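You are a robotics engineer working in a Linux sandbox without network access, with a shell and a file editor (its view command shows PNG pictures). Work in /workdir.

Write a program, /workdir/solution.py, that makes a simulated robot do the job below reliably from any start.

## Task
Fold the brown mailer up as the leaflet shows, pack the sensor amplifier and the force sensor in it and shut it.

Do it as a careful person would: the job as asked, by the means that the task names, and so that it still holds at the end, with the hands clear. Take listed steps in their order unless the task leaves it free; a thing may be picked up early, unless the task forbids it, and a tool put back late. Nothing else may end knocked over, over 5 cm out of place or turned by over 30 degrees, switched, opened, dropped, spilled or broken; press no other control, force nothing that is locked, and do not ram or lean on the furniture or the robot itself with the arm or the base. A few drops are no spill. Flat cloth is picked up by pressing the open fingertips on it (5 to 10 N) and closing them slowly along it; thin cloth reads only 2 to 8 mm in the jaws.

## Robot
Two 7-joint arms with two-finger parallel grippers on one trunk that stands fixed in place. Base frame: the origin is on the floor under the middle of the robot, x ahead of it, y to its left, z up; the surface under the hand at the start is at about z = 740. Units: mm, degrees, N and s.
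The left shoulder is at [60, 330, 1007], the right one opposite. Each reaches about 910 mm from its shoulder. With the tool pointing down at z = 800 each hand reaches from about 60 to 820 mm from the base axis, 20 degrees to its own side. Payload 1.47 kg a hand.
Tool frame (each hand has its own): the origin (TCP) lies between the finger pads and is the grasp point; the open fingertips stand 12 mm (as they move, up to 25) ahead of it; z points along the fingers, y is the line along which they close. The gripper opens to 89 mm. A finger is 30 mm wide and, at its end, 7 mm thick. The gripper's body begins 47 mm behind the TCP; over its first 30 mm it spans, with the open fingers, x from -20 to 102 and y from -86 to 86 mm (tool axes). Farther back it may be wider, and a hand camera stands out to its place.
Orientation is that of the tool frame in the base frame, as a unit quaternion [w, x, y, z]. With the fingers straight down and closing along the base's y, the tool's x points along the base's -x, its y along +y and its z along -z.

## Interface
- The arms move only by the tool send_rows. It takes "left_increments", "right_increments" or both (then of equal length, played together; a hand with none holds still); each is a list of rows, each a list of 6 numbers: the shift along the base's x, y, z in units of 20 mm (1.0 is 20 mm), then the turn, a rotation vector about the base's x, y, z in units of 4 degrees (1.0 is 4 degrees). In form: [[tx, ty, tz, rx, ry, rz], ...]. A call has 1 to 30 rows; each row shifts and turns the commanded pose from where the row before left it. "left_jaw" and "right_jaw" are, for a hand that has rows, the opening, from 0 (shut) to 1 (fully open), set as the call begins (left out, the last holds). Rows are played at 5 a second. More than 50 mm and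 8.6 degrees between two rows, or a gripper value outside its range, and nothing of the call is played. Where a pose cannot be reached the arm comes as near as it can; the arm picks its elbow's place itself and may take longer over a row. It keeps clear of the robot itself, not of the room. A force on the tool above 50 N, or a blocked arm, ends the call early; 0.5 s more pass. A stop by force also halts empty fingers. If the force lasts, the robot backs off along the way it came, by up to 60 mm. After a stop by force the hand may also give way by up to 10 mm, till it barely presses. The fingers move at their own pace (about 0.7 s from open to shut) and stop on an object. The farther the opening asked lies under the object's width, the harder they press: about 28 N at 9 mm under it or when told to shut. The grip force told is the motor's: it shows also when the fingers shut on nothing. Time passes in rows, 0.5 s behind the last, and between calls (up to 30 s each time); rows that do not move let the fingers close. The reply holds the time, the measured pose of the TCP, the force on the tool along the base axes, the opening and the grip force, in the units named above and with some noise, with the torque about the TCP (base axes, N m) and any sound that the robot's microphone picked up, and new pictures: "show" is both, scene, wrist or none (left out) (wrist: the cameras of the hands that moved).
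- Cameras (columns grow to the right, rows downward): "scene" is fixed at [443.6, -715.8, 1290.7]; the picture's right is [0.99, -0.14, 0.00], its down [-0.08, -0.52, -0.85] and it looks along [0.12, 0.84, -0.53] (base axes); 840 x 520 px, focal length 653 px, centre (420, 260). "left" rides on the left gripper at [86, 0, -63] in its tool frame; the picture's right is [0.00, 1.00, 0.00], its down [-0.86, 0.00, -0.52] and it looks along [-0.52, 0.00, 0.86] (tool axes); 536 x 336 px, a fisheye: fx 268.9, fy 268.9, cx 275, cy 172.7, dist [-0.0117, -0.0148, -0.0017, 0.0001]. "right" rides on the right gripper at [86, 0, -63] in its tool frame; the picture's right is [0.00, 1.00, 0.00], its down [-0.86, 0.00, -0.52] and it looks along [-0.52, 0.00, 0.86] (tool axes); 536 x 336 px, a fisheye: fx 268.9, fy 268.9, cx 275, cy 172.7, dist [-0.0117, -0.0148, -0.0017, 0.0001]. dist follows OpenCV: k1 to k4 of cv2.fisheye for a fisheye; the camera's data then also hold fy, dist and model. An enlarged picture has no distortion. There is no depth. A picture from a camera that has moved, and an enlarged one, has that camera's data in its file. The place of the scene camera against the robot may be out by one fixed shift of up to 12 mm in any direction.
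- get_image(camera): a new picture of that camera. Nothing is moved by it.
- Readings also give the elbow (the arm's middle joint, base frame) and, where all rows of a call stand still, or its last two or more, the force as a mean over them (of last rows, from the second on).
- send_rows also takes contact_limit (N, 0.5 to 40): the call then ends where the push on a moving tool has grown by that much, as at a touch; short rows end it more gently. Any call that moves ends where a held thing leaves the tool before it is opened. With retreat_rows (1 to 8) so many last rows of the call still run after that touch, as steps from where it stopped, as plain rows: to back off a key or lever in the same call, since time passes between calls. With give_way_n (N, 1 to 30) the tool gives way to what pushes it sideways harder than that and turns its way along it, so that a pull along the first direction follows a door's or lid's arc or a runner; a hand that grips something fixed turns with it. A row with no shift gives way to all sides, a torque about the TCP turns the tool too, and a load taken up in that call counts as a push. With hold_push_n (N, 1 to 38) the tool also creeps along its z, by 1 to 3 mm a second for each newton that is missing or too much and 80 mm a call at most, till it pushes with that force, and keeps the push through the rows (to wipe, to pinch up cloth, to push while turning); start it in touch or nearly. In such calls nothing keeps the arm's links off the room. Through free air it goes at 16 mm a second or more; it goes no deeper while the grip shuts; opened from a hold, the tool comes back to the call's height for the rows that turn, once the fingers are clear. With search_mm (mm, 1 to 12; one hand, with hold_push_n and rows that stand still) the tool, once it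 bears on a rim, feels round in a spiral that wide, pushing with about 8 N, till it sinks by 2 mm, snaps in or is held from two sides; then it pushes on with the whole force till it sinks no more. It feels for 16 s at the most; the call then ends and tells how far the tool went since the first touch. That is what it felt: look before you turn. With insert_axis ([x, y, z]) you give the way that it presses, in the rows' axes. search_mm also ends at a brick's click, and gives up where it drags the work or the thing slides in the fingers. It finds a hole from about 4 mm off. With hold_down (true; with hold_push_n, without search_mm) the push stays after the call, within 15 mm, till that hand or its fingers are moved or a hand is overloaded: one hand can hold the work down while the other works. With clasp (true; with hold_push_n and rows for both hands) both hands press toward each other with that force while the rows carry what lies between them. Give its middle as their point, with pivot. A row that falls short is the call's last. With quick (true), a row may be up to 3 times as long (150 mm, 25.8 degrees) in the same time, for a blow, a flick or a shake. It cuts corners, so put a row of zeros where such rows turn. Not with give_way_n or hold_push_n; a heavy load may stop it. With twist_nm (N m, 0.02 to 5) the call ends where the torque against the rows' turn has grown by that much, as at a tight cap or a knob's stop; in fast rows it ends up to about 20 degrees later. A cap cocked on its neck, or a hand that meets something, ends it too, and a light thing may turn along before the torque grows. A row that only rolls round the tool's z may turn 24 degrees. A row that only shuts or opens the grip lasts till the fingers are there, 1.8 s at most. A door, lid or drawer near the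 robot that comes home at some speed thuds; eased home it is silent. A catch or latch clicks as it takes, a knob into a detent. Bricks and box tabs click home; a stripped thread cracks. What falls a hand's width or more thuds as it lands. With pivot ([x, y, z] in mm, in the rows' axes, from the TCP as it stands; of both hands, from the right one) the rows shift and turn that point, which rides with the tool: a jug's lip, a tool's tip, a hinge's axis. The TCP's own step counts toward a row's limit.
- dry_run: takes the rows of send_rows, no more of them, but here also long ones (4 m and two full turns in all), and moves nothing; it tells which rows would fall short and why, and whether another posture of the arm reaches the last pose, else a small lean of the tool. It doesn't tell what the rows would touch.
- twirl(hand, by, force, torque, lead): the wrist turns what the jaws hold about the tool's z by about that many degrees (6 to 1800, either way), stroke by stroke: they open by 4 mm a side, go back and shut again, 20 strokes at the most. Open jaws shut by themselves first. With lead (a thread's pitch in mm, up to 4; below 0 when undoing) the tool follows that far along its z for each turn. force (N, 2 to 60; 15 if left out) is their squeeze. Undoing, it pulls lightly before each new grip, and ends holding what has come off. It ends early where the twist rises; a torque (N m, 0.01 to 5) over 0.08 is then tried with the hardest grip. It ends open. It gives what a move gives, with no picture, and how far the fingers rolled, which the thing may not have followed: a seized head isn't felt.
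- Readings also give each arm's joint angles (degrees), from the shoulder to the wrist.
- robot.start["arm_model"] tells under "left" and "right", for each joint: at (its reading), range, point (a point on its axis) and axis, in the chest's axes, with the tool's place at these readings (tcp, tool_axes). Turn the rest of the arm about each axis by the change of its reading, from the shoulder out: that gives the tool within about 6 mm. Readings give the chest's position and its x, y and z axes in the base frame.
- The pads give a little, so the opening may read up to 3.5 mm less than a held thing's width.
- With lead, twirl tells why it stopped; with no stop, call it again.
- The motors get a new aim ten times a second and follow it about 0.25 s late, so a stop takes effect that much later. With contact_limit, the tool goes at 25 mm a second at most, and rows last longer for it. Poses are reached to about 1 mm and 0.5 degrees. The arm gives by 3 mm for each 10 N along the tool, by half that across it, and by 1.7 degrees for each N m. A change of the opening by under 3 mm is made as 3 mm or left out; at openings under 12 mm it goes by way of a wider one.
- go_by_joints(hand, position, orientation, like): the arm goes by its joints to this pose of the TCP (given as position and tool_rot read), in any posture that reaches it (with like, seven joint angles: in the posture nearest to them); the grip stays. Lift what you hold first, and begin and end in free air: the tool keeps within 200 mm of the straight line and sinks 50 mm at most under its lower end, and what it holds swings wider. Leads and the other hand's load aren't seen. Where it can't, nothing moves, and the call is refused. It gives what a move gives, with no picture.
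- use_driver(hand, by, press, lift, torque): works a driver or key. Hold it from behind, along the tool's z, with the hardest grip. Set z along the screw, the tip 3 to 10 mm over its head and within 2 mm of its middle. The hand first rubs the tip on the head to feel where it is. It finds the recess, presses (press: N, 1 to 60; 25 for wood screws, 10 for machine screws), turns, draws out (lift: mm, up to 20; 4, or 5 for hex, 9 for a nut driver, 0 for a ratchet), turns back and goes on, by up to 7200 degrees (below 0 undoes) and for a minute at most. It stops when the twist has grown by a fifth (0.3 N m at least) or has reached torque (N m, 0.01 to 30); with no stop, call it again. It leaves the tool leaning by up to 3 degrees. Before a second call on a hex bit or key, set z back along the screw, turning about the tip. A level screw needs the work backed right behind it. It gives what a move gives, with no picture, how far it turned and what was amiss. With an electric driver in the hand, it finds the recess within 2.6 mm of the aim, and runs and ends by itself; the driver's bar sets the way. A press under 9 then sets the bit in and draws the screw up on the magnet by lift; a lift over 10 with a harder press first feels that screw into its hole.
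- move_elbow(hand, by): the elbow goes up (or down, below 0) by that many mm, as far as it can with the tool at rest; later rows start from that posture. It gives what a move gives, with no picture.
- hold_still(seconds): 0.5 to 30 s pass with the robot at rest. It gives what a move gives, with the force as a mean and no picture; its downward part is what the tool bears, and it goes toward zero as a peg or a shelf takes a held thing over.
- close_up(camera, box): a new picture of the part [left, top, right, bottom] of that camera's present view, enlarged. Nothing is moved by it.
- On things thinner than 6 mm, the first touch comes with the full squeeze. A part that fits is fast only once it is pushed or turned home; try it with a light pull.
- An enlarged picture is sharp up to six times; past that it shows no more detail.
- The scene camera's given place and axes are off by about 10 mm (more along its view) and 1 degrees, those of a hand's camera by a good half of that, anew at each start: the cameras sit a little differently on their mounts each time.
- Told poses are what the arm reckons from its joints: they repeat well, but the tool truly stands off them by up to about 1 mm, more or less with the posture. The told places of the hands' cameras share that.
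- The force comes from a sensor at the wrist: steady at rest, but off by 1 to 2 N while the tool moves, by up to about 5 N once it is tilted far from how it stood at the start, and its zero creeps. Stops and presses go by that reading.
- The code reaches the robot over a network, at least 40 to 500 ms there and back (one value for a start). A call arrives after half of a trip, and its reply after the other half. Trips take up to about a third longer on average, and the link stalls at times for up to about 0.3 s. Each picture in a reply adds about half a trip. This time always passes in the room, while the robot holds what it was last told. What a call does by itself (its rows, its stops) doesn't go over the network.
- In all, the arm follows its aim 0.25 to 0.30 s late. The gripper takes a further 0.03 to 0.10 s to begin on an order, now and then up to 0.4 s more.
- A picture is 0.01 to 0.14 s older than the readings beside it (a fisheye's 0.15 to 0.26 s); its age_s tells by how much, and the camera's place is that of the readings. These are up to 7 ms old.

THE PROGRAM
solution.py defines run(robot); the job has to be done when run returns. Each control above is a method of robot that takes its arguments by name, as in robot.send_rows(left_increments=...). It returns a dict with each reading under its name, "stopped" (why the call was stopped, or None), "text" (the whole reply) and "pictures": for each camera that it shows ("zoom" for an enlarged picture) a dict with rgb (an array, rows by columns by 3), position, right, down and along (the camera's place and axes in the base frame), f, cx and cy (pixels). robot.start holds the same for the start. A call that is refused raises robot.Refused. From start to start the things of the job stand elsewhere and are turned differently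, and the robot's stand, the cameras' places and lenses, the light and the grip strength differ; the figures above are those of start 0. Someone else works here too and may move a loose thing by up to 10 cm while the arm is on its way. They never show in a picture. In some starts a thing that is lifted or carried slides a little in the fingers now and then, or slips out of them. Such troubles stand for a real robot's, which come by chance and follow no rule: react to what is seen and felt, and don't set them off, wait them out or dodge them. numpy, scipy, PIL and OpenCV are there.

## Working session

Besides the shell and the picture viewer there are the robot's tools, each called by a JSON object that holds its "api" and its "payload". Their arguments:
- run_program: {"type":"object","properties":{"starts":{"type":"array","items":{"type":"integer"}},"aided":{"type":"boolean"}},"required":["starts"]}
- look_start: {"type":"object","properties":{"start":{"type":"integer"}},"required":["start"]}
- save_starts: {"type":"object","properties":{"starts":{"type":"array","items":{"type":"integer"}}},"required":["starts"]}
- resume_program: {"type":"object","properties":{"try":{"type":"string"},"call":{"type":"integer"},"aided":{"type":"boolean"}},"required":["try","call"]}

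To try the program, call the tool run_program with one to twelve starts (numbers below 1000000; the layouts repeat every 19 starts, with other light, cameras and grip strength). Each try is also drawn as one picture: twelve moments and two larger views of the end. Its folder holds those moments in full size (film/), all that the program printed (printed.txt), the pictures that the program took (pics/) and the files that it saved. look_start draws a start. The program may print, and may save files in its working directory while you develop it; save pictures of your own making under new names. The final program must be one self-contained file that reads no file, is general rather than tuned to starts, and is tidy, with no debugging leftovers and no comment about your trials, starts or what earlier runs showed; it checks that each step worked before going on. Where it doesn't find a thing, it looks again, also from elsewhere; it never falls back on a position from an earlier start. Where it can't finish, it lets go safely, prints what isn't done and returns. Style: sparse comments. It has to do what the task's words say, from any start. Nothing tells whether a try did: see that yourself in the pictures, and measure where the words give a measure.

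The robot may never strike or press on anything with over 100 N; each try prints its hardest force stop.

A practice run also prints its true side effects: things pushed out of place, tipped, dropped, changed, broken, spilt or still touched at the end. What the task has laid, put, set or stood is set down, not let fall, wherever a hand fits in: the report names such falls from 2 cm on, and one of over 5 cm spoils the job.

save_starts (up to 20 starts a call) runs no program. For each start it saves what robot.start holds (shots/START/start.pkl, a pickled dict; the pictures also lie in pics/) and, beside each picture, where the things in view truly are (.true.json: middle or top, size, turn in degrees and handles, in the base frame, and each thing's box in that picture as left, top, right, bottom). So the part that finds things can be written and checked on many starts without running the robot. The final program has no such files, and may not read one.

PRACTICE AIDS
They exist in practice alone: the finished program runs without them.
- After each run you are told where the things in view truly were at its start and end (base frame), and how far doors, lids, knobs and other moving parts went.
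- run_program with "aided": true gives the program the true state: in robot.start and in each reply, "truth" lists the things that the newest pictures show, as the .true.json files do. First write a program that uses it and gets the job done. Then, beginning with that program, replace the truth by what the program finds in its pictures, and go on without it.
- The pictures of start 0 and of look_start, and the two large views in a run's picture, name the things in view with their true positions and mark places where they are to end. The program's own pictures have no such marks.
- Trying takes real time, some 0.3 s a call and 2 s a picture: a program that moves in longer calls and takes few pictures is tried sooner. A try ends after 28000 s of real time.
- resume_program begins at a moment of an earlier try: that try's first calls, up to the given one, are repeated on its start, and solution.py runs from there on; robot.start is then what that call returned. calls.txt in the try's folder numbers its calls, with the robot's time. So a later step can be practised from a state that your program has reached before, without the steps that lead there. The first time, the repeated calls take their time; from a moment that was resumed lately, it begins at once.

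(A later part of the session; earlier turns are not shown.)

```bash
cd /workdir; cat lid.py pack.py
```

```text
LID, WING = 89.8, 72.4


class Lid(Worker):
    def pose(self, hand, along, v, inside, rot, width=0.0, finger=0, lid=0):
        """A pose in the frame of the lid, which leans forward from upright by that angle."""
        axes = turn([0, -lid, 0])
        return self.box.pose(hand, [BACK, 0, CARD / 2 + 58] + axes @ [-inside, v, along], axes @ rot, width, finger)

    def pinch_wing(self, hand):
        rot = attitude(90, 70, 90)
        self.travel({hand: self.pose(hand, 75, 140, 0, rot, 70)}, {hand: 70})
        self.arms.move({hand: self.pose(hand, 50, 62, 0, rot, 70)})
        self.arms.move({hand: self.pose(hand, 50, 62, 0, rot)}, {hand: 0})
        self.arms.wait(0.5)

    def fold_wing(self, hand, angle=150, along=54, approach=True):
        arms, rot = self.arms, attitude(90, 65, 90)
        reach = tip_reach(rot, [0, -1, 0], 0)

        def pose(out, inside, width=50):
            return self.pose(hand, along, WING + out + reach, inside, rot, width, 1)

        if approach:
            self.travel({hand: pose(70, -40)}, {hand: 50}, 120)
        arms.move({hand: [pose(*p) for p in ((70, -40), (25, -35), (25, -14), (27, 7), (19, 24))]}, {hand: 50}, step=20)
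        arms.move({hand: [pose(*p) for p in ((1, 34), (-16, 34), (-26, 30))]}, step=20)
        inside = 26 * np.tan(np.radians(180 - angle)) + 1.1
        arms.move({hand: pose(-26, inside, inside + 1)}, {hand: inside + 1})
        arms.wait(5)
        arms.move({hand: pose(-24, 32)}, {hand: 50})
        arms.move({hand: [pose(-5, 32), pose(70, 32)]}, step=20)
        self.box.folds[hand + " wing"] = 88

    def fold_tuck(self, hand, angle=128, v=30):
        arms, rot = self.arms, attitude(90, 15, 90)

        def pose(out, inside, width=50):
            return self.pose(hand, LID + out + 3, v, inside, rot, width, 1)

        arms.move({hand: [self.pose(hand, LID + 10, 140, 0, rot, 50, 1), self.pose(hand, LID + 28, 120, -35, rot, 50, 1)]}, {hand: 50})
        arms.move({hand: [pose(*p) for p in ((28, -35), (28, -14), (29, 7), (20, 25), (1, 33), (-16, 34), (-22, 33))]}, step=20)
        inside = 22 * np.tan(np.radians(180 - angle)) + 1.1
        arms.move({hand: pose(-22, inside, inside + 1)}, {hand: inside + 1})
        arms.wait(3)
        arms.move({hand: pose(-20, 35)}, {hand: 50})
        arms.move({hand: [pose(-5, 34), pose(40, 34), self.pose(hand, LID + 40, 140, 70, rot)]}, step=20)
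        self.box.folds["tuck"] = angle - 60

    def hold_side(self, hand):
        self.travel({hand: self.box.pose(hand, (-42, 78.2, 85), attitude(0, 35, 180))}, {hand: 26}, 120)
        self.arms.move({hand: self.box.pose(hand, (-12, 78.2, 42), attitude(0, 35, 180))}, step=20)
        self.arms.grip(hand, 0)

    def close(self, hand, v=10):
        """Swings the lid down in the fork of the fingers, the front one bending the tuck in behind the front wall."""
        arms = self.arms

        def fork(lid, pitch, width=38, out=0):
            rot = turn([0, lid - pitch, 0]) @ attitude(90, 0, 90)
            return self.pose(hand, LID - 24.6 + out, v, -CARD / 2 - (width - 38) / 2, rot, width, -1, lid)

        self.travel({hand: fork(0, -25, 60, 60)}, {hand: 60}, 200)
        arms.move({hand: fork(0, -25, 60)}, step=15)
        arms.move({hand: fork(0, -25)}, {hand: 38})
        arc = (8, -17), (16, -9), (24, -1), (32, 7), (40, 15), (50, 25), (56, 30), (62, 33), (67, 28), (71, 18), (75, 8), (79, 0), (85, 0), (90, 0)
        arms.move({hand: [fork(*step) for step in arc]}, step=10)
        arms.press(hand, 6)
        DEV.show('closed')
        arms.let_up(hand)
        arms.move({hand: raised(arms.aim[hand], 30)})
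        self.box.folds.update({"lid": 88, "tuck": 90})

    def press_shut(self, hand):
        """Holds the lid down till its crease has set."""
        goal = self.box.touch(hand, (-28, 0, 60), UP, attitude(90))
        self.travel({hand: raised(goal, 20)}, {hand: 0}, 100)
        self.arms.move({hand: raised(goal, 6)}, step=8)
        self.arms.press(hand, 20, rows=8)
        self.arms.wait(10)
        DEV.show('pressed')
        self.arms.let_up(hand)
        self.box.folds["lid"] = 90


PACKING_LEAN, GRIP_HEIGHT, CARRY_HEIGHT = 16, 12, 42


class Item:
    """A thing to pack. Its spot is x, y and the direction across which it is gripped."""

    def __init__(self, name, detect, width, radius, room):
        self.name, self.detect, self.width, self.radius, self.room = name, detect, width, radius, room
        self.round = width == 2 * radius
        self.spot, self.seat = None, 0.0

    def see(self, views, around=(590, -20), extent=(300, 480), height=0.0, cell=1.5):
        """The spot on which the pictures agree best, if any."""
        points = grid(np.subtract(around[:2], extent), np.add(around[:2], extent), cell, height)
        found = np.array([one for view in views for one in self.detect(view, points, cell)]).reshape(-1, 4)
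        near = np.linalg.norm(found[:, None, 1:3] - found[:, 1:3], axis=2) < 25
        support = near @ found[:, 0] + 0.01 * found[:, 0]
        return found[support.argmax(), 1:] if support.max(initial=0) > 0.45 else None

    def grasp(self, hand, spot, height, lean=PACKING_LEAN):
        rot = about_z(spot[2]) @ attitude(0, lean, 180)
        return np.array([spot[0], spot[1], TABLE + height]) - (tip_ahead(self.width) - 4) * rot[:, 2], rot


class Packer(Worker):
    def route(self, hand, goal, height, jaws=None):
        """Goes there at this height of the TCP, and around the lid if that is up."""
        start, side, legs = self.arms.aim[hand], SIDE[hand], []
        if "back" not in self.box.folds or np.linalg.norm(goal[0][:2] - start[0][:2]) < 40:
            return self.travel({hand: goal}, jaws, height)
        for position, rot in (start, goal):
            u, v, z = self.box.from_base(position)
            z = max(z, height)
            spots = [(u, v, z), (u, side * max(250, side * v), z)]
            if abs(v) < 130 and u < BACK:
                spots[1:] = (-18, v, z), (-18, 135 * side, z), (-18, 150 * side, height), (-18, 250 * side, height)
            legs.append([(self.box.to_base(spot), rot) for spot in spots])
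        return self.arms.move({hand: legs[0] + legs[1][::-1] + [goal]}, jaws)

    def stand_by(self, hand):
        """Takes the idle hand out of the way, to where it sees the mailer once that stands."""
        goal = self.box.view(hand, (-15, 50, 20)) if "back" in self.box.folds else (np.array([430, WORK[1] + 330 * SIDE[hand], TABLE + 170]), attitude(0))
        self.route(hand, goal, 130, {hand: 0})

    def search(self, item):
        self.arms.move({hand: (np.r_[position[:2], max(position[2], TABLE + 240)], rot) for hand, (position, rot) in self.arms.aim.items()})
        views = []
        for look in TABLE_LOOKS + SPARE_LOOKS:
            views += self.eyes.look_at_table(*look)
            item.spot = item.see(views)
            DEV.item(item)
            if item.spot is not None:
                return
        raise Unfinished("the %s is nowhere to be seen" % item.name)

    def plan_grasp(self, item):
        """The hand, the spot with the direction of that hand's grip, and the lean at which it reaches."""
        hand = LEFT if item.spot[1] > WORK[1] else RIGHT
        side, (x, y, direction) = SIDE[hand], item.spot
        if item.round:
            direction = np.clip(np.degrees(np.arctan2(y - 330 * side, x - 60)), -20, 20)
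        spot = np.array([x, y, side * ((side * direction + 30) % 180 - 30)])
        leans = PACKING_LEAN, 0, 28, -15, 38, -30
        return hand, spot, leans[int(np.argmax([min(10, spare_reach(hand, item.grasp(hand, spot, 85, lean))) for lean in leans]))]

    def holds(self, hand, item):
        return abs(self.arms.width(hand) - item.width + 1) < 5

    def seat(self, hand, item, spot, height):
        """How far the hand's camera sees the held item off the spot, along the width of the fingers."""
        seen = item.see(self.eyes.look([hand]), spot, (70, 70), height - GRIP_HEIGHT, 0.8)
        DEV.held(item, seen, spot)
        return item.seat if seen is None else (seen[:2] - spot[:2]) @ about_z(spot[2])[:2, 0]

    def pick(self, item):
        """Takes the item and lifts it; gives the hand and its lean."""
        arms = self.arms
        for _ in range(8):
            hand, spot, lean = self.plan_grasp(item)
            self.stand_by(OTHER[hand])
            self.route(hand, item.grasp(hand, spot, 85, lean), 110, {hand: item.width + 30})
            item.spot = item.see(self.eyes.look([hand]), spot, (150, 150), cell=0.8)
            DEV.item(item)
            if item.spot is None:
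                self.search(item)
                continue
            same_hand, now, _ = self.plan_grasp(item)
            if same_hand != hand or np.abs(now - spot).max() > 12:
                continue
            arms.move({hand: item.grasp(hand, now, 32, lean)}, step=25)
            if arms.move({hand: item.grasp(hand, now, GRIP_HEIGHT, lean)}, step=5, contact_limit=6):
                arms.grip(hand, 0)
                if self.holds(hand, item):
                    item.seat = np.clip(self.seat(hand, item, now, GRIP_HEIGHT), -6, 6)
                    arms.move({hand: item.grasp(hand, now, CARRY_HEIGHT, lean)}, step=15)
                if self.holds(hand, item):
                    return hand, lean
            arms.grip(hand, FULL)
            arms.move({hand: item.grasp(hand, now, 85, lean)})
        raise Unfinished("the %s could not be picked up" % item.name)

    def set_down(self, item, hand, lean, goal, floor, height, opening):
        """Carries the held item over the goal and lowers it there; tells whether it is out of the hand."""
        arms, aim = self.arms, np.array(goal, float)
        self.route(hand, item.grasp(hand, goal, height, lean), CARRY_HEIGHT + 20)
        if self.holds(hand, item):
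            aim[:2] -= (self.seat(hand, item, goal, height) - item.seat) * about_z(goal[2])[:2, 0]
            arms.move({hand: item.grasp(hand, aim, height, lean)})
            arms.move({hand: item.grasp(hand, aim, floor + GRIP_HEIGHT - 5, lean)}, step=5, contact_limit=4)
            DEV.show('set', [hand])
        if self.holds(hand, item) and arms.pose(hand)[0][2] > item.grasp(hand, aim, floor + GRIP_HEIGHT + 12, lean)[0][2]:
            arms.move({hand: item.grasp(hand, aim, height, lean)}, step=20)
            return False
        arms.grip(hand, item.width + opening)
        arms.move({hand: (np.r_[arms.aim[hand][0][:2], TABLE + 110], arms.aim[hand][1])}, step=20)
        item.spot = np.array(goal, float)
        return True

    def park(self, item, table, allowed, unwanted):
        """Moves the item to the nearest bare place that is allowed, and if possible not unwanted."""
        own = np.linalg.norm(table.points[..., :2] - item.spot[:2], axis=2)
        bare = table.CELL * ndimage.distance_transform_edt(table.bare | (own < item.radius + 8))
        fits = allowed & (bare > item.radius + 10)
        cost = own + table.points[..., 0] + 1000 * unwanted - 3 * np.minimum(bare, item.radius + 30)
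        spots = [np.r_[point[:2], 0] for point in table.points[fits][np.argsort(cost[fits])]]
        hand, _, lean = self.plan_grasp(item)
        spot = next((spot for spot in spots if min(spare_reach(hand, item.grasp(hand, spot, 85, angle)) for angle in (lean, PACKING_LEAN)) > 20), None)
        if spot is None:
            raise Unfinished("there is no room for the %s" % item.name)
        DEV.say('park', item.name, item.spot, spot)
        if not self.set_down(item, *self.pick(item), spot, 0, CARRY_HEIGHT, 20):
            raise Unfinished("the %s could not be set aside" % item.name)

    def is_packed(self, item, views):
        spot = item.see(views, self.box.place, (90, 110), CARD, 0.8)
        if spot is not None:
            item.spot = spot
            u, v, _ = self.box.from_base([*spot[:2], 0])
            DEV.say('packed?', item.name, np.array([u, v, spot[2]]))
            return abs(u) < 25 and abs(v) < 56
        return False

    def pack(self, item, side):
        box = self.box
        for _ in range(4):
            hand, lean = self.pick(item)
            for _ in range(3):
                self.measure([OTHER[hand]], ("lid",), target=(-15, 50, 20))
                if self.set_down(item, hand, lean, np.r_[box.to_base((3, 28.5 * side, 0))[:2], box.place[2]], CARD, 88, 5):
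                    break
            else:
                break
            self.stand_by(hand)
            if self.is_packed(item, self.measure([hand], ("lid",), target=(-20, 0, 0), lean=35)):
                return
            self.search(item)
        raise Unfinished("the %s would not go in" % item.name)
```

```bash
cd /workdir; cat job.py devx.py; cat x2.py; cat zm.py
```

```text
WORK = np.array([470.0, -55.0, 0.0])
BLANK = [panel[3] for panel in PANELS.values()]
HANDS_ROOM = strip(-135, 130, -310, 310)
TABLE_LOOKS = [(560, -35, 165, 0, 5, 0, 390), (670, -45, 200, 0, 5, 180, 330)]
SPARE_LOOKS = [(440, -45, 230, 0, 10, 0, 380), (600, -45, 330, 0, 0, 0, 350), (720, -45, 140, 0, 12, 180, 350)]


class Job:
    def __init__(self, robot):
        self.arms, self.box = Arms(robot), Box()
        self.eyes = Eyes(self.arms)
        self.walls, self.packer, self.lid = (kind(self.arms, self.eyes, self.box) for kind in (Walls, Packer, Lid))
        self.items = Item("sensor amplifier", amplifiers, 42, 41, 55), Item("force sensor", force_sensors, 50, 25, 30)
        self.table = None

    def survey(self):
        """Finds the flat blank, the items and the bare table. The blank also shows how the cameras sit."""
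        for attempt in range(4):
            views = [view for look in TABLE_LOOKS + SPARE_LOOKS[:attempt] for view in self.eyes.look_at_table(*look)]
            place = search_blank(views)
            x, y = np.clip(place[:2] + 50 * about_z(place[2])[:2, 0], (450, -130), (570, 80))
            views += self.eyes.look_at_table(x, y, 0, 90, 45, 90, 280) + self.eyes.look_at_table(x, y, 140, 180, 0, 0, 170)
            self.box.place, _, share = fit_mailer(views, place, {}, mounts=list(self.eyes.mounts.values()))
            for item in self.items:
                item.spot = item.see(views)
                DEV.item(item)
            DEV.compare(self.box.place, {}, (), share, views)
            if share > 0.5 and all(item.spot is not None for item in self.items):
                self.table = TableMap(views)
                return
        raise Unfinished("the blank and the two items were not all found")

    def packing_place(self):
        return np.array([np.clip(self.table.front_edge + 62, WORK[0], 510), WORK[1], 0])

    def unwind(self):
        for hand in sorted(SIDE, key=lambda hand: SIDE[hand] * self.arms.aim[hand][0][1]):
            self.arms.go_by_joints(hand, (np.array([440, 270 * SIDE[hand], 1000.0]), attitude(90 * SIDE[hand])))

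    def lay_out(self):
        """Slides the blank to where both hands reach it and clears the room around it."""
        for _ in range(10):
            self.unwind()
            self.survey()
            self.walls.travel({hand: raised(self.arms.aim[hand], 100) for hand in SIDE})
            table, place = self.table, self.box.place
            in_place = np.all(np.abs(place - WORK) < (22, 22, 10))
            room = table.clearance([place if in_place else WORK, WORK, self.packing_place()], BLANK + [HANDS_ROOM])
            path = room if in_place else table.clearance(np.linspace(place, WORK, 12), BLANK)
            blank = table.clearance([place], BLANK)

            def hinders(item):
                cell = table.cell(item.spot)
                if in_place:
                    return room[cell] < item.room or self.packer.plan_grasp(item)[2] != PACKING_LEAN
                rides_along = blank[cell] < -8 and np.linalg.norm(item.spot[:2] - place[:2]) > 110 + item.radius
                return path[cell] < item.room and not rides_along

            in_way = list(filter(hinders, self.items))
            for item in in_way:
                apart = [np.linalg.norm(table.points[..., :2] - other.spot[:2], axis=2) > 120 for other in self.items if other is not item]
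                self.packer.park(item, table, (path > item.room + 6) & apart[0], room < item.room + 6)
            if in_way:
                self.walls.travel({hand: raised(self.arms.aim[hand], 100) for hand in SIDE})
            elif in_place:
                return self.unwind()
            else:
                self.walls.drag(WORK)
        raise Unfinished("the blank could not be brought within reach")

    def raise_walls(self):
        walls = self.walls
        for _ in range(3):
            if walls.raise_front(RIGHT):
                break
            walls.travel({hand: raised(self.arms.aim[hand], 100) for hand in SIDE})
            self.lay_out()
        else:
            raise Unfinished("the front wall would not come up")
        walls.carry(RIGHT, WORK)
        walls.measure([LEFT], ("front",))
        walls.fold_until("back", 64, lambda: walls.swing(RIGHT), [LEFT], ("lid",))
        walls.fold_until("front", 76, lambda: walls.crease_front(RIGHT), [LEFT], ("back", "lid"))
        walls.pinch_front(RIGHT)
        walls.carry(RIGHT, self.packing_place())

    def fold_ears(self):
        walls = self.walls
        for hand in (LEFT, RIGHT):
            walls.pinch_front(OTHER[hand])
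            walls.measure([hand], ("back", "lid"))
            walls.fold_until(hand + " back ear", 68, lambda: walls.fold_ear(hand, 1), [hand], ("back", "lid"))
            walls.fold_until(hand + " front ear", 68, lambda: walls.fold_ear(hand, -1), [hand], ("back", "lid"))

    def roll_sides(self):
        walls = self.walls
        walls.fold_until("back", 79, lambda: walls.right_back_wall(RIGHT), [RIGHT], ("lid",))
        for hand in (RIGHT, LEFT):
            walls.pinch_front(OTHER[hand])
            walls.measure([hand], ("back", "lid"))
            walls.fold_until(hand + " outer", 82, lambda: walls.roll_side(hand), [hand], ("back", "lid"))
        walls.unpinch(RIGHT)

    def pack(self):
        for item, side in zip(self.items, (1, -1)):
            self.packer.pack(item, side)

    def fold_flaps(self):
        lid, arms = self.lid, self.arms
        lid.measure(list(SIDE), ("back", "lid"))
        lid.pinch_wing(RIGHT)
        lid.fold_wing(LEFT)
        lid.fold_tuck(LEFT)
        lid.hold_side(LEFT)
        arms.grip(RIGHT, 50)
        arms.back_off(RIGHT, 85)
        lid.fold_wing(RIGHT, along=34, approach=False)
        arms.grip(LEFT, 26)
        arms.back_off(LEFT, 60)
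        lid.measure(list(SIDE), ("back", "lid", "tuck", "left wing", "right wing"), target=(0, 20, 70), lean=52)

    def shut(self):
        lid = self.lid
        lid.close(RIGHT)
        lid.measure(list(SIDE), ("lid",))
        lid.press_shut(RIGHT)
        lid.measure(list(SIDE), ("lid",))


def run(robot):
    job = Job(robot)
    DEV.attach(robot, job)
    steps = [
        ("laying the blank out", job.lay_out),
        ("raising the front and back wall", job.raise_walls),
        ("folding the ears in", job.fold_ears),
        ("rolling the side walls over", job.roll_sides),
        ("packing the amplifier and the force sensor", job.pack),
        ("folding the lid's wings and tuck", job.fold_flaps),
        ("shutting the lid", job.shut),
    ]
    steps = DEV.steps(steps)
    for index, (_, step) in enumerate(steps):
        try:
            step()
        except (Unfinished, robot.Refused) as reason:
            print("Stopped because %s. Not done: %s." % (reason, "; ".join(name for name, _ in steps[index:])))
            return
    print("The mailer is folded, packed and shut.")

np.set_printoptions(precision=1, suppress=True, linewidth=200)
from scipy.spatial import cKDTree
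def short(n):
    return n[13:].replace('left ', 'L').replace('right ', 'R').replace(' wall', '').replace('wall ', '').replace('front ear', 'fe').replace('back ear', 'be').replace('lid wing', 'wing').replace(' flap', '')
FIX={'front wall':(-46,0),'back wall':(46.2,0),'left outer wall':(0,80.7),'right outer wall':(0,-80.7)}
def hand_points(w):
    t=tip_ahead(w);B=[((-20,20),(-50,50),(-80,-47)),((-37,37),(-50,50),(-165,-80)),((-57,-30),(-16,16),(-122,-77)),((79,105),(-13,13),(-93,-67)),((-42,42),(-42,42),(-290,-165))]
    for s in (1,-1):
        for x,a,b,d0,d1 in ((14,0,6.5,0,39),(9,0,12.5,7,42),(14,0,18,42,55),(14,10,50,60,72)):
            B.append(((-x,x),sorted((s*(w/2+a),s*(w/2+b))),(t-d1,t-d0)))
    return np.vstack([np.stack(np.meshgrid(*[np.linspace(a,b,2+int((b-a)/14)) for a,b in box]),-1).reshape(-1,3) for box in B])
FIX.update({'lid':(104.2,0)})
import builtins
_dev=open('dev.txt','w') if __name__!='solution' or not __import__('os').path.exists('rp.sh') else None
def print(*a,**k):
    if _dev: builtins.print(*a,file=_dev,flush=True,**k)
    if str(a[0]).startswith(('Stopped','The mailer')) or not _dev: builtins.print(*a,**k)
class Dev:
    FIRST,LAST,STATE=0,9,None
    def attach(s,robot,job):
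        import json
        s.r=robot;s.job=job;s.a=arms=job.arms;s.box=job.box;s.T={};s.fresh={};s.gap=s.slack=s.near=999;s.n=0;s.log=open('log.txt','w')
        s.aided='truth' in robot.start
        for n in('send_rows','hold_still','get_image','go_by_joints'):
            def wrap(n):
                f=getattr(robot,n)
                def g(**k):
                    rep=f(**k);s.n+=1
                    if n=='get_image':
                        for t in rep.get('truth') or []: s.T[t['name']]=t;s.fresh[t['name']]=t
                    else:
                        if n!='hold_still': s.fresh={}
                        extra=[l[:110] for l in rep['text'].split('\n') if l and 'stops so far' not in l and not l.startswith(('left_','right_','clock','chest','left joints','right joints'))]
                        if extra: print('  #%d'%s.n,' | '.join(extra).replace('; the commanded pose is now the measured one','').replace('stopped in ',''))
                    return rep
                return g
            setattr(s,n,wrap(n))
        arms.robot=s
        om=arms.move
        def move(paths,jaws=None,**k):
            s.check(paths,jaws or {})
            ok=om(paths,jaws,**k)
            if not ok and 'contact_limit' not in k : print('  !! #%d'%s.n,list(paths),(arms.reading['stopped'] or 'astray')[:100],[(arms.pose(h)[0]-(p[-1] if isinstance(p,list) else p)[0]) for h,p in paths.items()])
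            return ok
        arms.move=move
    def steps(s,steps):
        import pickle,base64
        job=s.job
        if s.STATE:
            st=pickle.loads(base64.b64decode(s.STATE));job.box.place,job.box.folds=st['place'],st['folds']
            for h in SIDE: job.eyes.mounts[h][:]=st['mounts'][h]
            for i,p in zip(job.items,st['spots']): i.spot=p
            job.arms.aim=st['aim'];s.n=st['n']
            if st['edge']: job.table=type('T',(),{'front_edge':st['edge']})
        def wrap(k,name,f):
            def g():
                st=dict(place=job.box.place,folds=job.box.folds,mounts=job.eyes.mounts,spots=[i.spot for i in job.items],aim=job.arms.aim,edge=job.table and job.table.front_edge,n=s.n)
                open('state%d.txt'%k,'wb').write(base64.b64encode(pickle.dumps(st)))
                print('== %d %s #%d t%.0f'%(k,f.__name__,s.n,s.a.reading['clock']),'gap %.0f slack %.0f'%(s.gap,s.slack));s.gap=s.slack=999
                f()
            return name,g
        return [wrap(k,*x) for k,x in enumerate(steps)][s.FIRST:s.LAST+1]
    def check(s,paths,jaws):
        if not paths: return
        P=s.a.subdivide({h:p if isinstance(p,list) else [p] for h,p in paths.items()},40)
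        H={h:hand_points(jaws.get(h,s.a.width(h))) for h in SIDE}
        for i in range(len(list(P.values())[0])):
            q={h:P[h][i] if h in P else s.a.aim[h] for h in SIDE}
            if np.linalg.norm(q[LEFT][0]-q[RIGHT][0])<330:
                W={h:H[h]@q[h][1].T+q[h][0] for h in SIDE}
                s.gap=min(s.gap,cKDTree(W[LEFT]).query(W[RIGHT],distance_upper_bound=100)[0].min()+s.n*1e-6)
                if s.gap<12 and getattr(s,'warned',0)!=s.n and abs(s.gap-cKDTree(W[LEFT]).query(W[RIGHT])[0].min())<.01: s.warned=s.n;print('  gap #%d row %d %.0f'%(s.n+1,i,s.gap),list(P))
            for h in P: s.slack=min(s.slack,spare_reach(h,q[h]))
    def true_place(s):
        A=[];B=[];m=s.fresh.get('brown mailer')
        for t in s.fresh.values():
            n=t['name'][13:]
            if n in FIX and (n!='lid' or 'back' not in s.box.folds): A.append(FIX[n]);B.append(t['pivot'][:2])
        if m is None: return np.full(3,np.nan)
        A=np.array(A+[(0,0)],float);B=np.array(B+[m['centre'][:2]],float);a=(m['yaw']+180)%180-90
        if len(A)>2:
            x=A-A.mean(0);y=B-B.mean(0)
            a=np.clip((a+np.degrees(np.arctan2((x[:,0]*y[:,1]-x[:,1]*y[:,0]).sum(),(x*y).sum())))/2,a-.5,a+.5)
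        return np.r_[(B-A@about_z(a)[:2,:2].T).mean(0),a]
    def compare(s,place,folds,free,share,views=None):
        import json
        t=s.true_place();A={t['name'][13:].replace(' wall','').replace(' flap','').replace('lid wing','wing'):t['now'] for t in s.fresh.values() if 'now' in t}
        print('#%d'%s.n,place,'err',place-t if s.aided else '','q%.2f'%share,' '.join('%s %.0f'%(n,folds[n])+('/%.0f'%A[n] if n in A else '') for n in free))
        s.log.write(json.dumps(dict(n=s.n,place=list(place),folds=folds,true=list(t),angles=A,prior=[list(s.box.place),s.box.folds],mounts={h:list(m) for h,m in s.job.eyes.mounts.items()}))+'\n');s.log.flush()
        new={short('brown mailer '+n):round(a) for n,a in A.items() if n not in free}
        old=getattr(s,'old',{});ch={n:a for n,a in new.items() if abs(a-old.get(n,0))>1.5};s.old={**old,**ch}
        if ch: print('    ',' '.join('%s %d'%x for x in sorted(ch.items())))
    def item(s,item):
        t=s.T.get(item.name)
        print('   ',item.name[:6],item.spot,(item.spot-[*t['centre'][:2],0 if item.round else item.spot[2]-((item.spot[2]-t['yaw']+90)%180-90)]) if t and item.spot is not None else '')
    def held(s,item,seen,aim):
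        t=s.fresh.get(item.name)
        print('    held',None if seen is None else seen-aim,t and (np.array(t['centre'][:2])-aim[:2],t['tilt']))
    def say(s,*a): print('   ',*a)
    def show(s,tag='',hands=(LEFT,RIGHT)):
        o=[]
        for h in hands:
            p,R=s.a.pose(h);w=s.a.width(h);q=s.box.from_base(p+tip_ahead(w)*R[:,2])
            if q[2]<130: o.append('%s %s F%s w%.1f'%(h[0].upper(),q,about_z(-s.box.place[2])@s.a.force(h),w))
        print('  ',tag,*[' '.join(x.split()) for x in o])
DEV=Dev()
def ang(tag,hand,names=('outer wall','wall top','inner wall')):
    s=DEV;s.fresh={};want=['brown mailer '+hand+' '+n for n in names]+['brown mailer back wall']
    for c in (OTHER[hand],'scene',hand):
        s.get_image(camera=c)
        if all(w in s.fresh for w in want[:-1]): break
    p,R=s.a.pose(hand);w=s.a.width(hand);q=s.box.from_base(p+tip_ahead(w)*R[:,2])
    print('  ',tag,[s.fresh[w]['now'] if w in s.fresh else None for w in want],q,'F',about_z(-s.box.place[2])@s.a.force(hand),'w',w,'g',s.a.reading[hand+'_grasp_force'])
def roll_start(self,hand):
        arms, box, other = self.arms, self.box, OTHER[hand]
        steep = attitude(0, 48, 90)
        def chain(outer, inner, radius=36):
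            top = np.array([0, SIDE_HINGE + OUTER * cos(outer) + TOP * cos((outer + inner) / 2), OUTER * sin(outer) + TOP * sin((outer + inner) / 2)])
            return top + radius * np.array([0, cos(inner), sin(inner)]), np.array([0, sin(inner), -cos(inner)])
        def fork(point, lean, width, finger=-1):
            return box.pose(hand, point, turn([0, -10, 0]) @ attitude(0, lean, 90), width, finger)
        def lead(outer, inner, lean, width):
            point, normal = chain(outer, inner)
            return fork(point + normal + [0, PLATE * abs(normal[1]), 0], lean, width)
        self.pinch_front(other)
        upright = arms.aim[other]
        pivot, tilt = box.to_base([0, -SIDE[hand] * SIDE_HINGE, 0]), turn(box.direction(hand, [12 * SIDE[hand], 0, 0]))
        self.travel({hand: box.pose(hand, (0, 225, 12), steep)}, {hand: 0}, 60)
        arms.move({other: (pivot + tilt @ (upright[0] - pivot), tilt @ upright[1])}, step=15)
        arms.move({hand: box.pose(hand, (0, 180, 12), steep)}, step=20)
        arms.move({other: upright}, step=15)
        arms.move({hand: [box.touch(hand, *chain(outer, 1.8 * outer), steep) for outer in (20, 30, 40, 50)]})
        arms.move({hand: lead(50, 90, 45, 28)}, {hand: 28})
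        arms.move({hand: lead(50, 90, 45, 56)}, {hand: 56})
        arms.move({hand: [lead(62, 112, 42, 56), lead(74, 135, 38, 56), lead(84, 158, 32, 56), fork((0, 38, 61), 25, 56)]}, step=20)
        ang('lead',hand)
        for v, z, lean, width in ((37, 46, 16, 51), (42, 30, 8, 43), (50, 18, 2, 33), (58, 13, 0, 24)):
            arms.move({hand: fork((0, v, z), lean, width)}, {hand: width}, step=10)
            ang('w%d'%width,hand)
        return fork
def roll_side(self,hand):
        arms, box = self.arms, self.box
        fork=roll_start(self,hand)
        arms.move({hand: fork((0, 77.5, 14), 0, 6, 0)}, {hand: 0})
        arms.wait(0.5);ang('pinch',hand)
        arms.press(hand, 24, rows=8);ang('press',hand)
        arms.press(hand, 3)
        arms.grip(hand, 9);ang('w9',hand)
        arms.move({hand: fork((0, 78, 30), 0, 9, 0)},step=8);ang('up',hand)
        arms.grip(hand,0);ang('pinch',hand)
        arms.move({hand: fork((0, 78, 8), 0, 6, 0)},step=4,contact_limit=40);ang('slide',hand)
        arms.press(hand, 3)
        arms.grip(hand, 9);ang('w9',hand)
        arms.grip(hand, 14);ang('w14',hand)
        raise Unfinished('x')
Walls.roll_side=roll_side
import sys,glob
from mont import *
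d=sorted(glob.glob('runs/*'))[-1] if len(sys.argv)<2 or sys.argv[1]=='-' else glob.glob('runs/%03d*'%int(sys.argv[1]))[0]
f=[x for x in sorted(glob.glob(d+'/pics/*.png')) if '/000_' not in x]
if len(sys.argv)>4: f=eval('f[%s]'%sys.argv[4]) if ':' in sys.argv[4] else [f[int(i)] for i in sys.argv[4].split(',')]
cols=int(sys.argv[2]) if len(sys.argv)>2 else 3
sc=float(sys.argv[3]) if len(sys.argv)>3 else 0.6
mont(f,cols,'v/a.png',sc,[x.split('/')[-1][:-4] for x in f]);print(d,len(f))
```

View /workdir/start0/pics/000_scene.png

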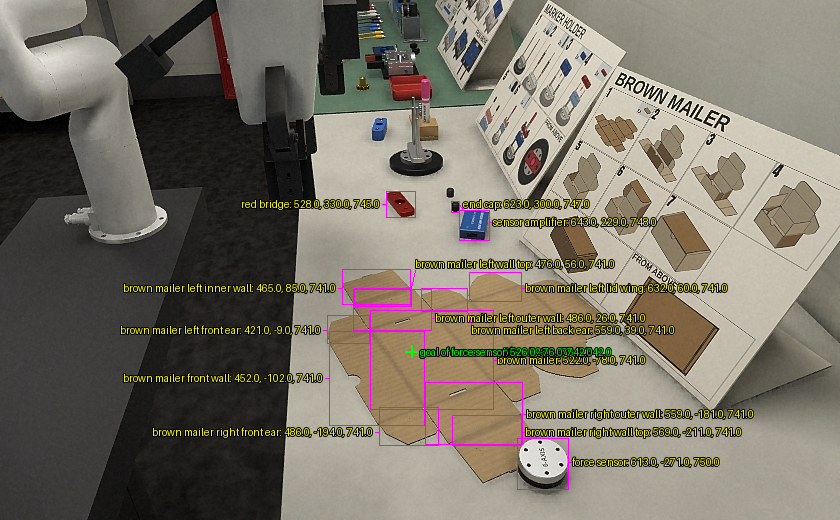

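```bash
cd /workdir; ls runs | tail -12; ls runs/046_start14; cat runs/046_start14/dev.txt | head -150; nproc; free -g
```

```text
041_start9
042_start2
043_start2
044_start2
045_start13
045_start17
045_start18
045_start9
046_start14
046_start4
047_start4
048_start4
calls.txt
dev.txt
film
film.png
log.txt
pics
printed.txt
solution.py
state0.txt
state1.txt
state2.txt
state3.txt
state4.txt
state5.txt
state6.txt
== 0 lay_out #0 t0 gap 999 slack 999
    sensor [659.4 177.6  45. ] [0.4 0.6 0. ]
    force  [ 761.  -186.5    0. ] [ 0.  -0.5  0. ]
#18 [519.4  20.8 -24.7] err [ 0.8 -0.8  0.1] q1.01 
    park sensor amplifier [659.4 177.6  45. ] [470. 320.   0.]
    sensor [659.6 177.8  45. ] [ 0.6  0.8 -0. ]
    held [-0.8  0.4  0. ] (array([-1.6, -0.8]), 2)
    held [-1.2  1.2  0. ] (array([-1.,  0.]), 2)
  #34 row 8 (left hand): the force on the tool changed by as much as was asked; the commanded pose now li
   set L [-167.8 252. 8.3] F[-0.7 -0.1 0.8] w42.0
    sensor [470.8 320.5   0. ] [0.8 0.5 0. ]
    force  [ 759.5 -186.5    0. ] [-1.5 -0.5  0. ]
#55 [519.4  20.8 -24.8] err [ 0.8 -0.8  0. ] q1.01 
    sensor [470.8 321.2   0. ] [0.8 1.2 0. ]
    force  [ 759.5 -186.5    0. ] [-1.5 -0.5  0. ]
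#81 [461.5 -70.   -2.3] err [ 0.9 -0.7 -0.1] q1.01 
== 1 raise_walls #84 t130 gap 48 slack 98
#91 [461.7 -71.6  -2.3] err [-0.5 -0.4 -0.1] q0.77 
   up L [ 27.7 -25.9 8.3] F[-0.9 2.5 26.3] w0.0 R [-76.2 -40.8 23.6] F[-4.9 0.4 -0.1] w41.1
   up L [ 28.6 -26.6 8.4] F[-0.9 2.5 27.8] w0.0 R [-29.9 -40.1 43.7] F[-1.2 -0.6 0.4] w39.6
   pinch R [-44.3 -39.8 30.2] F[ 2. -0.1 0.5] w2.0
#111 [472.9 -57.1  -0. ] err [ 1.7 -0.9  0.1] q0.92 front 90/90
   swing L [174.4 99. 10.9] F[-1.7 0.6 19.3] w0.0 R [134.5 -39.8 83.8] F[0.6 0.7 5.3] w2.0
#124 [475.3 -59.1  -0. ] err [ 1.3 -1.  -0.1] q0.90 back 72/72 lid -0/-0
     front 89
   front L [ 17.1 125. 11.6] F[-1.9 1.1 24.5] w0.0 R [ 2.2 20. 31.6] F[-0.5 1.3 3.1] w20.1
#138 [478.9 -60.5   1.2] err [ 1.1 -0.6  0.2] q1.03 front 85/84 back 73/72 lid -0/-0
== 2 fold_ears #140 t240 gap 15 slack 26
#143 [468.8 -56.1  -1. ] err [ 2.9 -1.2  0.2] q1.26 back 74/72 lid -2/-0
     front 87
#150 [468.5 -56.2  -1. ] err [ 2.7 -1.7 -0. ] q1.20 back 73/72 lid -1/-0 left back ear 84/84
#157 [468.2 -56.6  -0.9] err [ 2.3 -1.8  0.2] q1.12 back 73/72 lid -1/-0 left front ear 78/79
     Lbe 84
#165 [470.4 -53.4  -1.3] err [ 2.5  0.8 -0.4] q1.16 back 74/72 lid -2/-0
     Lfe 79
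#172 [469.4 -53.   -1.1] err [ 1.6  0.9 -0.1] q1.10 back 76/75 lid -1/-0 right back ear 84/83
#179 [469.3 -53.1  -1.2] err [ 1.5  0.8 -0.2] q1.03 back 75/75 lid -1/-0 right front ear 80/81
     Rbe 83
== 3 roll_sides #179 t320 gap 82 slack 154
#185 [469.5 -52.7  -1.2] err [ 1.6  1.2 -0.2] q1.10 back 85/84 lid -2/-0
     Rfe 81 Rwing 2
#188 [469.5 -53.1  -1.3] err [ 1.6  0.8 -0.3] q1.07 back 85/84 lid -2/-0
   shut L [-49.6 35.9 37.4] F[0.6 3.4 1.8] w2.0 R [ 0.5 -77.6 13.4] F[-4.5 -8.2 23.6] w6.5
  gap #207 row 0 7 ['right']
   seat L [-49.8 35. 36.9] F[1.8 1.5 0.3] w2.0 R [ -2.5 -66.5 50.1] F[-3.6 -3.7 12.9] w0.0
  #210 heard: click
   seat L [-49.7 35. 36.9] F[ 2. 1.6 -0.1] w2.0 R [ -2.3 -66.1 49.9] F[-4.6 -3.8 17.1] w0.0
#216 [468.4 -52.8  -1.1] err [ 0.5  0.9 -0.3] q1.04 right outer 87 back 89/88 lid -2/-0
     Rfe 89 Rinner 92 Rtop 87
#224 [471.3 -57.1  -1. ] err [ 3.2 -3.1 -0. ] q1.13 back 89/88 lid -1/-0
     Rbe 89 Router 90
  #236 row 1 (left hand): the held thing left the tool
   shut L [ 0.7 78.5 14.2] F[-6. 10.5 23.4] w6.5 R [-50.1 -36.3 36.6] F[ 0.3 -4.2 0.1] w2.0
  gap #244 row 1 2 ['left']
  #246 heard: click
   seat L [-2. 66.2 49.1] F[-3.3 5.1 16.4] w0.0 R [-50.1 -35. 36.3] F[ 0.2 -2.2 -3.5] w2.0
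#252 [471.6 -57.4  -1.6] err [ 2.8 -2.3 -0.4] q1.01 left outer 83 back 92/89 lid -1/-0
     Lfe 89 Ltop 95 front 89
== 4 pack #254 t425 gap 2 slack 185
    sensor [470.8 320.5   0. ] [0.8 0.5 0. ]
    held [-1.2  2.4  0. ] (array([-0.8,  0.5]), 0)
#267 [471.1 -53.9  -1.8] err [ 3.3  1.2 -0.7] q0.78 lid -3/-0
     back 89
  #268 row 7 (left hand): the held thing left the tool
#275 [473.  -54.8  -1.2] err [ 5.   0.2 -0. ] q0.77 lid -3/-0
     Lbe 89 Linner 84 Louter 90
    sensor [470.8 279.2   0. ] [ 1.8 -0.8 -1. ]
    sensor [469.9 280.4 180. ] [ 0.9  0.4 -1. ]
    held [-1.2  2.4  0. ] (array([0.1, 0.6]), 0)
#293 [471.5 -54.1  -1.9] err [ 3.6  1.  -0.8] q0.83 lid -3/-0
    held None (array([-0.4,  0.7]), 0)
  #298 row 16 (left hand): the force on the tool changed by as much as was asked; the commanded pose now l
   set L [ 4.2 27.9 9.6] F[-0.7 0.3 0.6] w42.0
#304 [472.2 -51.9  -1.9] err [ 5.2 -0.2  0.1] q0.78 lid -3/-0
    packed? sensor amplifier [ 3.1 26.5  0. ]
    force  [ 759.9 -186.9    0. ] [-1.1 -0.9  0. ]
    held [ -1.2  -1.2 -11.6] (array([ 1.1, -0.1]), 0)
#317 [471.4 -54.4  -2. ] err [ 4.4 -2.8  0. ] q0.89 lid -3/-0
    held [-2.8 -0.4  2. ] (array([1.6, 0. ]), 0)
  #322 row 15 (right hand): the force on the tool changed by as much as was asked; the commanded pose now 
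   set R [ 5.3 -28.9 16.3] F[ 0.4 0.2 -1. ] w50.0
#328 [470.  -54.5  -1.9] err [ 3.7  0.5 -0.9] q0.78 lid -3/-0
    packed? force sensor [  6.2 -30.6   0. ]
== 5 fold_flaps #328 t543 gap 999 slack 69
#332 [470.2 -55.7  -1.2] err [ 3.9 -0.7 -0.1] q0.90 back 93 lid -3
#366 [475.8 -58.3  -1.3] err [ 5.1 -1.3 -0.2] q0.81 back 94 lid -5 tuck 73/70 left wing 84/87 right wing 90/88
== 6 shut #366 t613 gap 64 slack 97
   closed R [-36.9 -10.5 56.7] F[ 0.3 -1.2 5.4] w39.3
#377 [472.8 -59.2  -1.1] err [ 3.5 -1.8 -0.1] q0.80 lid 86
     Lwing 89 Rwing 89
   pressed R [-26.9 1.5 55.9] F[-2.1 -3.2 18.1] w0.0
#386 [473.8 -56.9  -1.2] err [ 3.5 -0.9 -0.2] q0.85 lid 87
The mailer is folded, packed and shut.
2
               total        used        free      shared  buff/cache   available
Mem:               3           0           3           0           0           3
Swap:              0           0           0
```

View /workdir/runs/046_start14/film.png

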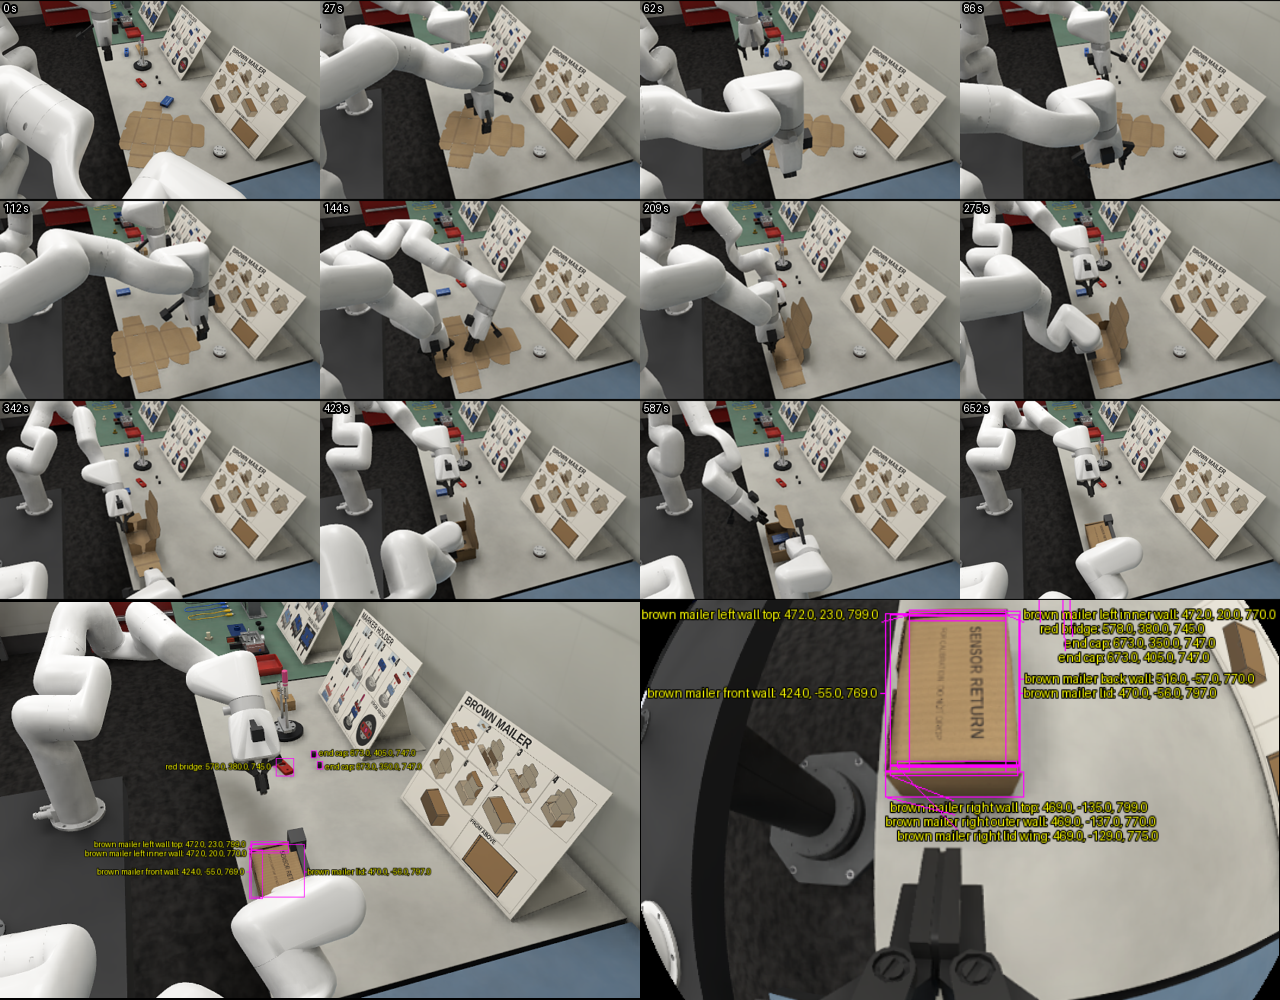

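```bash
cd /workdir; sed -n '/== 2/,$p' runs/046_start4/dev.txt | cut -c1-220; echo; cat runs/047_start4/dev.txt | cut -c1-200; echo; cat runs/048_start4/dev.txt | cut -c1-250; cat runs/046_start14/printed.txt
```

```text
== 2 fold_ears #266 t462 gap 14 slack 26
#269 [470.6 -56.4  -0.4] err [ 1.6 -2.5 -0.3] q1.00 back 73/72 lid -2/-0
     front 87
#276 [470.9 -56.3  -0.7] err [ 0.9 -2.7  0.2] q1.00 back 74/73 lid -1/-0 left back ear 84/83
#283 [470.6 -56.4  -0.6] err [ 0.6 -3.   0.3] q0.94 back 74/73 lid -1/-0 left front ear 82/82
     Lbe 83
#291 [471.1 -51.3  -0.8] err [0.2 1.6 0.1] q0.84 back 74/73 lid -1/-0
     Lfe 82
#298 [471.1 -50.9  -0.8] err [0.2 2.  0.2] q0.86 back 75/74 lid -0/-0 right back ear 82/82
#305 [471.3 -50.9  -0.9] err [ 0.4  2.3 -0. ] q0.91 back 75/74 lid -1/-0 right front ear 84/84
     Rbe 82
== 3 roll_sides #305 t551 gap 81 slack 156
#311 [471.7 -50.6  -1. ] err [0.8 2.3 0. ] q0.93 back 84/83 lid -1/-0
     Rfe 84 Rwing 2
#314 [471.7 -50.6  -1. ] err [ 0.8  2.6 -0.1] q0.95 back 84/83 lid -1/-0
   shut L [-47.7 34.3 36.7] F[0.5 4.5 0.2] w1.9 R [ 0.1 -78. 13.2] F[ -3.8 -10.1 23.9] w6.5
  gap #333 row 0 6 ['right']
   seat L [-49.1 32.5 36.6] F[-2.6 2.7 -2. ] w1.9 R [ -2. -65. 55.4] F[ 0.4 -2.9 13.6] w0.0
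   seat L [-49.1 32.4 36.6] F[-2. 2.2 -2.5] w1.9 R [ -1.8 -64.4 55.1] F[-0.3 -2.6 17. ] w0.0
   seat L [-49. 32.5 36.6] F[-2.5 2.8 -3.2] w1.9 R [ -1.8 -62.9 54.7] F[-1. -2.9 22.2] w0.0
   seat L [-49. 32.4 36.5] F[-1.3 2.8 -3.5] w1.9 R [ -1.5 -61.7 54.1] F[-2.4 -3.7 27. ] w0.0
   seat L [-48.9 32.4 36.5] F[-2.2 4. -3.8] w1.9 R [ -1.5 -60.8 53.8] F[-3.3 -4.1 32.4] w0.0
  gap #340 row 0 2 ['right']
  gap #341 row 0 2 ['right']
#345 [473.2 -51.   -0.7] err [2.3 1.7 0.1] q0.82 right outer 41 back 82/79 lid -3/-0
     Rinner 63 Rtop 42
   shut L [-51.8 35.6 36.9] F[-4.8 8.2 2.5] w1.9 R [ 6.1 -78.5 17.4] F[ 3.2 -12.2 24. ] w35.6
  #363 row 2 (right hand): the held thing left the tool
#368 [472.9 -50.7  -0.7] err [1.  2.7 0.2] q0.81 right outer 50 back 83/80 lid -3/-0
     Rtop 46
  #371 row 3 (right hand): the force on the tool passed its limit at 50 N (the readings are from after the
  !! #371 ['right'] stopped in row 3 (right hand): the force on the tool passed its limit at 50 N (the readings are from [array([  0.7, -28.2,   9. ])]
  #380 row 1 (right hand): the force on the tool passed its limit at 58 N (the readings are from after the
  !! #380 ['right'] stopped in row 1 (right hand): the force on the tool passed its limit at 58 N (the readings are from [array([ 4.4,  6.8, 21.2])]
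  #382 row 2 (right hand): the force on the tool passed its limit at 61 N (the readings are from after the
  !! #382 ['right'] stopped in row 2 (right hand): the force on the tool passed its limit at 61 N (the readings are from [array([ 6.1,  9.4, 26.5])]
  #384 row 1 (right hand): the force on the tool passed its limit at 77 N (the readings are from after the
  !! #384 ['right'] stopped in row 1 (right hand): the force on the tool passed its limit at 77 N (the readings are from [array([ 6.3, 15. , 24.4])]
   shut L [-46.3 37.8 37.3] F[-1.5 15.9 4.3] w1.9 R [ 10.5 -73.2 25.8] F[ 0.3 -23.8 24.6] w6.8
  #389 row 2 (right hand): the held thing left the tool
   seat L [-48.7 29.2 38. ] F[-2.2 -2.9 -7.8] w1.9 R [ -2.4 -62. 60.5] F[ 2.6 3.6 14.4] w0.0
   seat L [-48.7 29.2 37.8] F[-1.8 -2.6 -8.5] w1.9 R [ -2.6 -61.1 60.1] F[ 2.2 3.6 17.2] w0.0
   seat L [-48.6 29.1 37.5] F[-1.8 -2.7 -9.3] w1.9 R [ -2.3 -59.8 59.2] F[ 0.9 4.5 21.4] w0.0
   seat L [-48.6 29. 37.1] F[ -1.5 -2.6 -10.2] w1.9 R [ -2.3 -58.2 58.2] F[ 1.4 5.3 24.9] w0.0
   seat L [-48.6 29.2 36.9] F[ -1.5 -2.9 -10.9] w1.9 R [ -2.3 -56.5 57.1] F[ 0.4 6.8 28.6] w0.0
  gap #400 row 0 2 ['right']
#404 [474.6 -52.7  -0.5] err [-0.4  1.2 -0.5] q0.80 right outer 53 back 80/80 lid -2/-0
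     Rinner 70 Rtop 31 front 84
Stopped because the right outer panel would not stay folded. Not done: rolling the side walls over; packing the amplifier and the force sensor; folding the lid's wings and tuck; shutting the lid.

== 3 roll_sides #305 t551 gap 999 slack 999
#311 [471.5 -50.8  -1. ] err [ 0.6  2.3 -0.1] q0.94 back 84/83 lid -1/-0
     Lbe 82 Lfe 82 Rbe 82 Rfe 84 Rwing 2 front 87
#314 [471.4 -50.8  -1. ] err [ 0.5  2.4 -0.1] q0.93 back 84/83 lid -1/-0
   lead [90.3, 75.3, 15.8, 79.1] [  2.4 -63.2  50.1] F [ 0.5 -0.9  2.2] w 56.1 g 0.1
   w51 [90.2, 77.6, 33.0, 79.4] [  1.9 -61.5  39.4] F [ 1.  -0.8  1.4] w 51.1 g 0.6
   w43 [89.6, 80.2, 50.6, 79.6] [  0.3 -63.   27.4] F [1.4 0.7 0.7] w 43.1 g 0.8
   w33 [89.6, 82.3, 67.0, 79.8] [  1.  -67.2  18.2] F [ 1.6 -1.9  2.1] w 31.6 g 1.1
   w24 [89.9, 80.9, 77.7, 79.9] [  0.2 -70.3  13.6] F [ 0.8 -2.9  2.4] w 25.1 g 2.0
   pinch [90.1, 72.5, 107.7, 80.1] [  0.5 -79.   13.5] F [ 2.1 -4.8  2.4] w 6.5 g 27.8
   press [90.4, 72.6, 107.7, 80.1] [  0.6 -78.6  13.5] F [-3.2 -9.6 24.2] w 6.5 g 28.0
   w9 [90.2, 71.8, 104.7, 80.0] [  0.6 -78.1  13.1] F [ 1.6 -2.7  0.6] w 9.3 g 1.8
   up [90.2, 68.4, 107.0, 79.8] [ -0.4 -78.6  28.7] F [ 1.8 -3.5 -2.6] w 9.6 g 2.4
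   pinch [89.9, 68.6, 111.5, 79.8] [ -0.2 -79.4  28.9] F [ 1.8 -4.1  0.6] w 6.5 g 18.7
   slide [90.0, 80.9, 99.6, 79.9] [  3.6 -77.5   9.8] F [ 1.7 -9.3 29.2] w 6.8 g 20.3
   w9 [89.6, 78.5, 100.7, 80.1] [ -1.9 -78.1   7.3] F [ 2.5 -2.3  1.2] w 9.6 g 1.2
   w14 [89.6, 78.5, 100.7, 80.1] [ -2.6 -77.5   7.1] F [1.2 0.  0.7] w 13.6 g 0.0
Stopped because x. Not done: rolling the side walls over.

The mailer is folded, packed and shut.cat: runs/048_start4/dev.txt: No such file or directory
```

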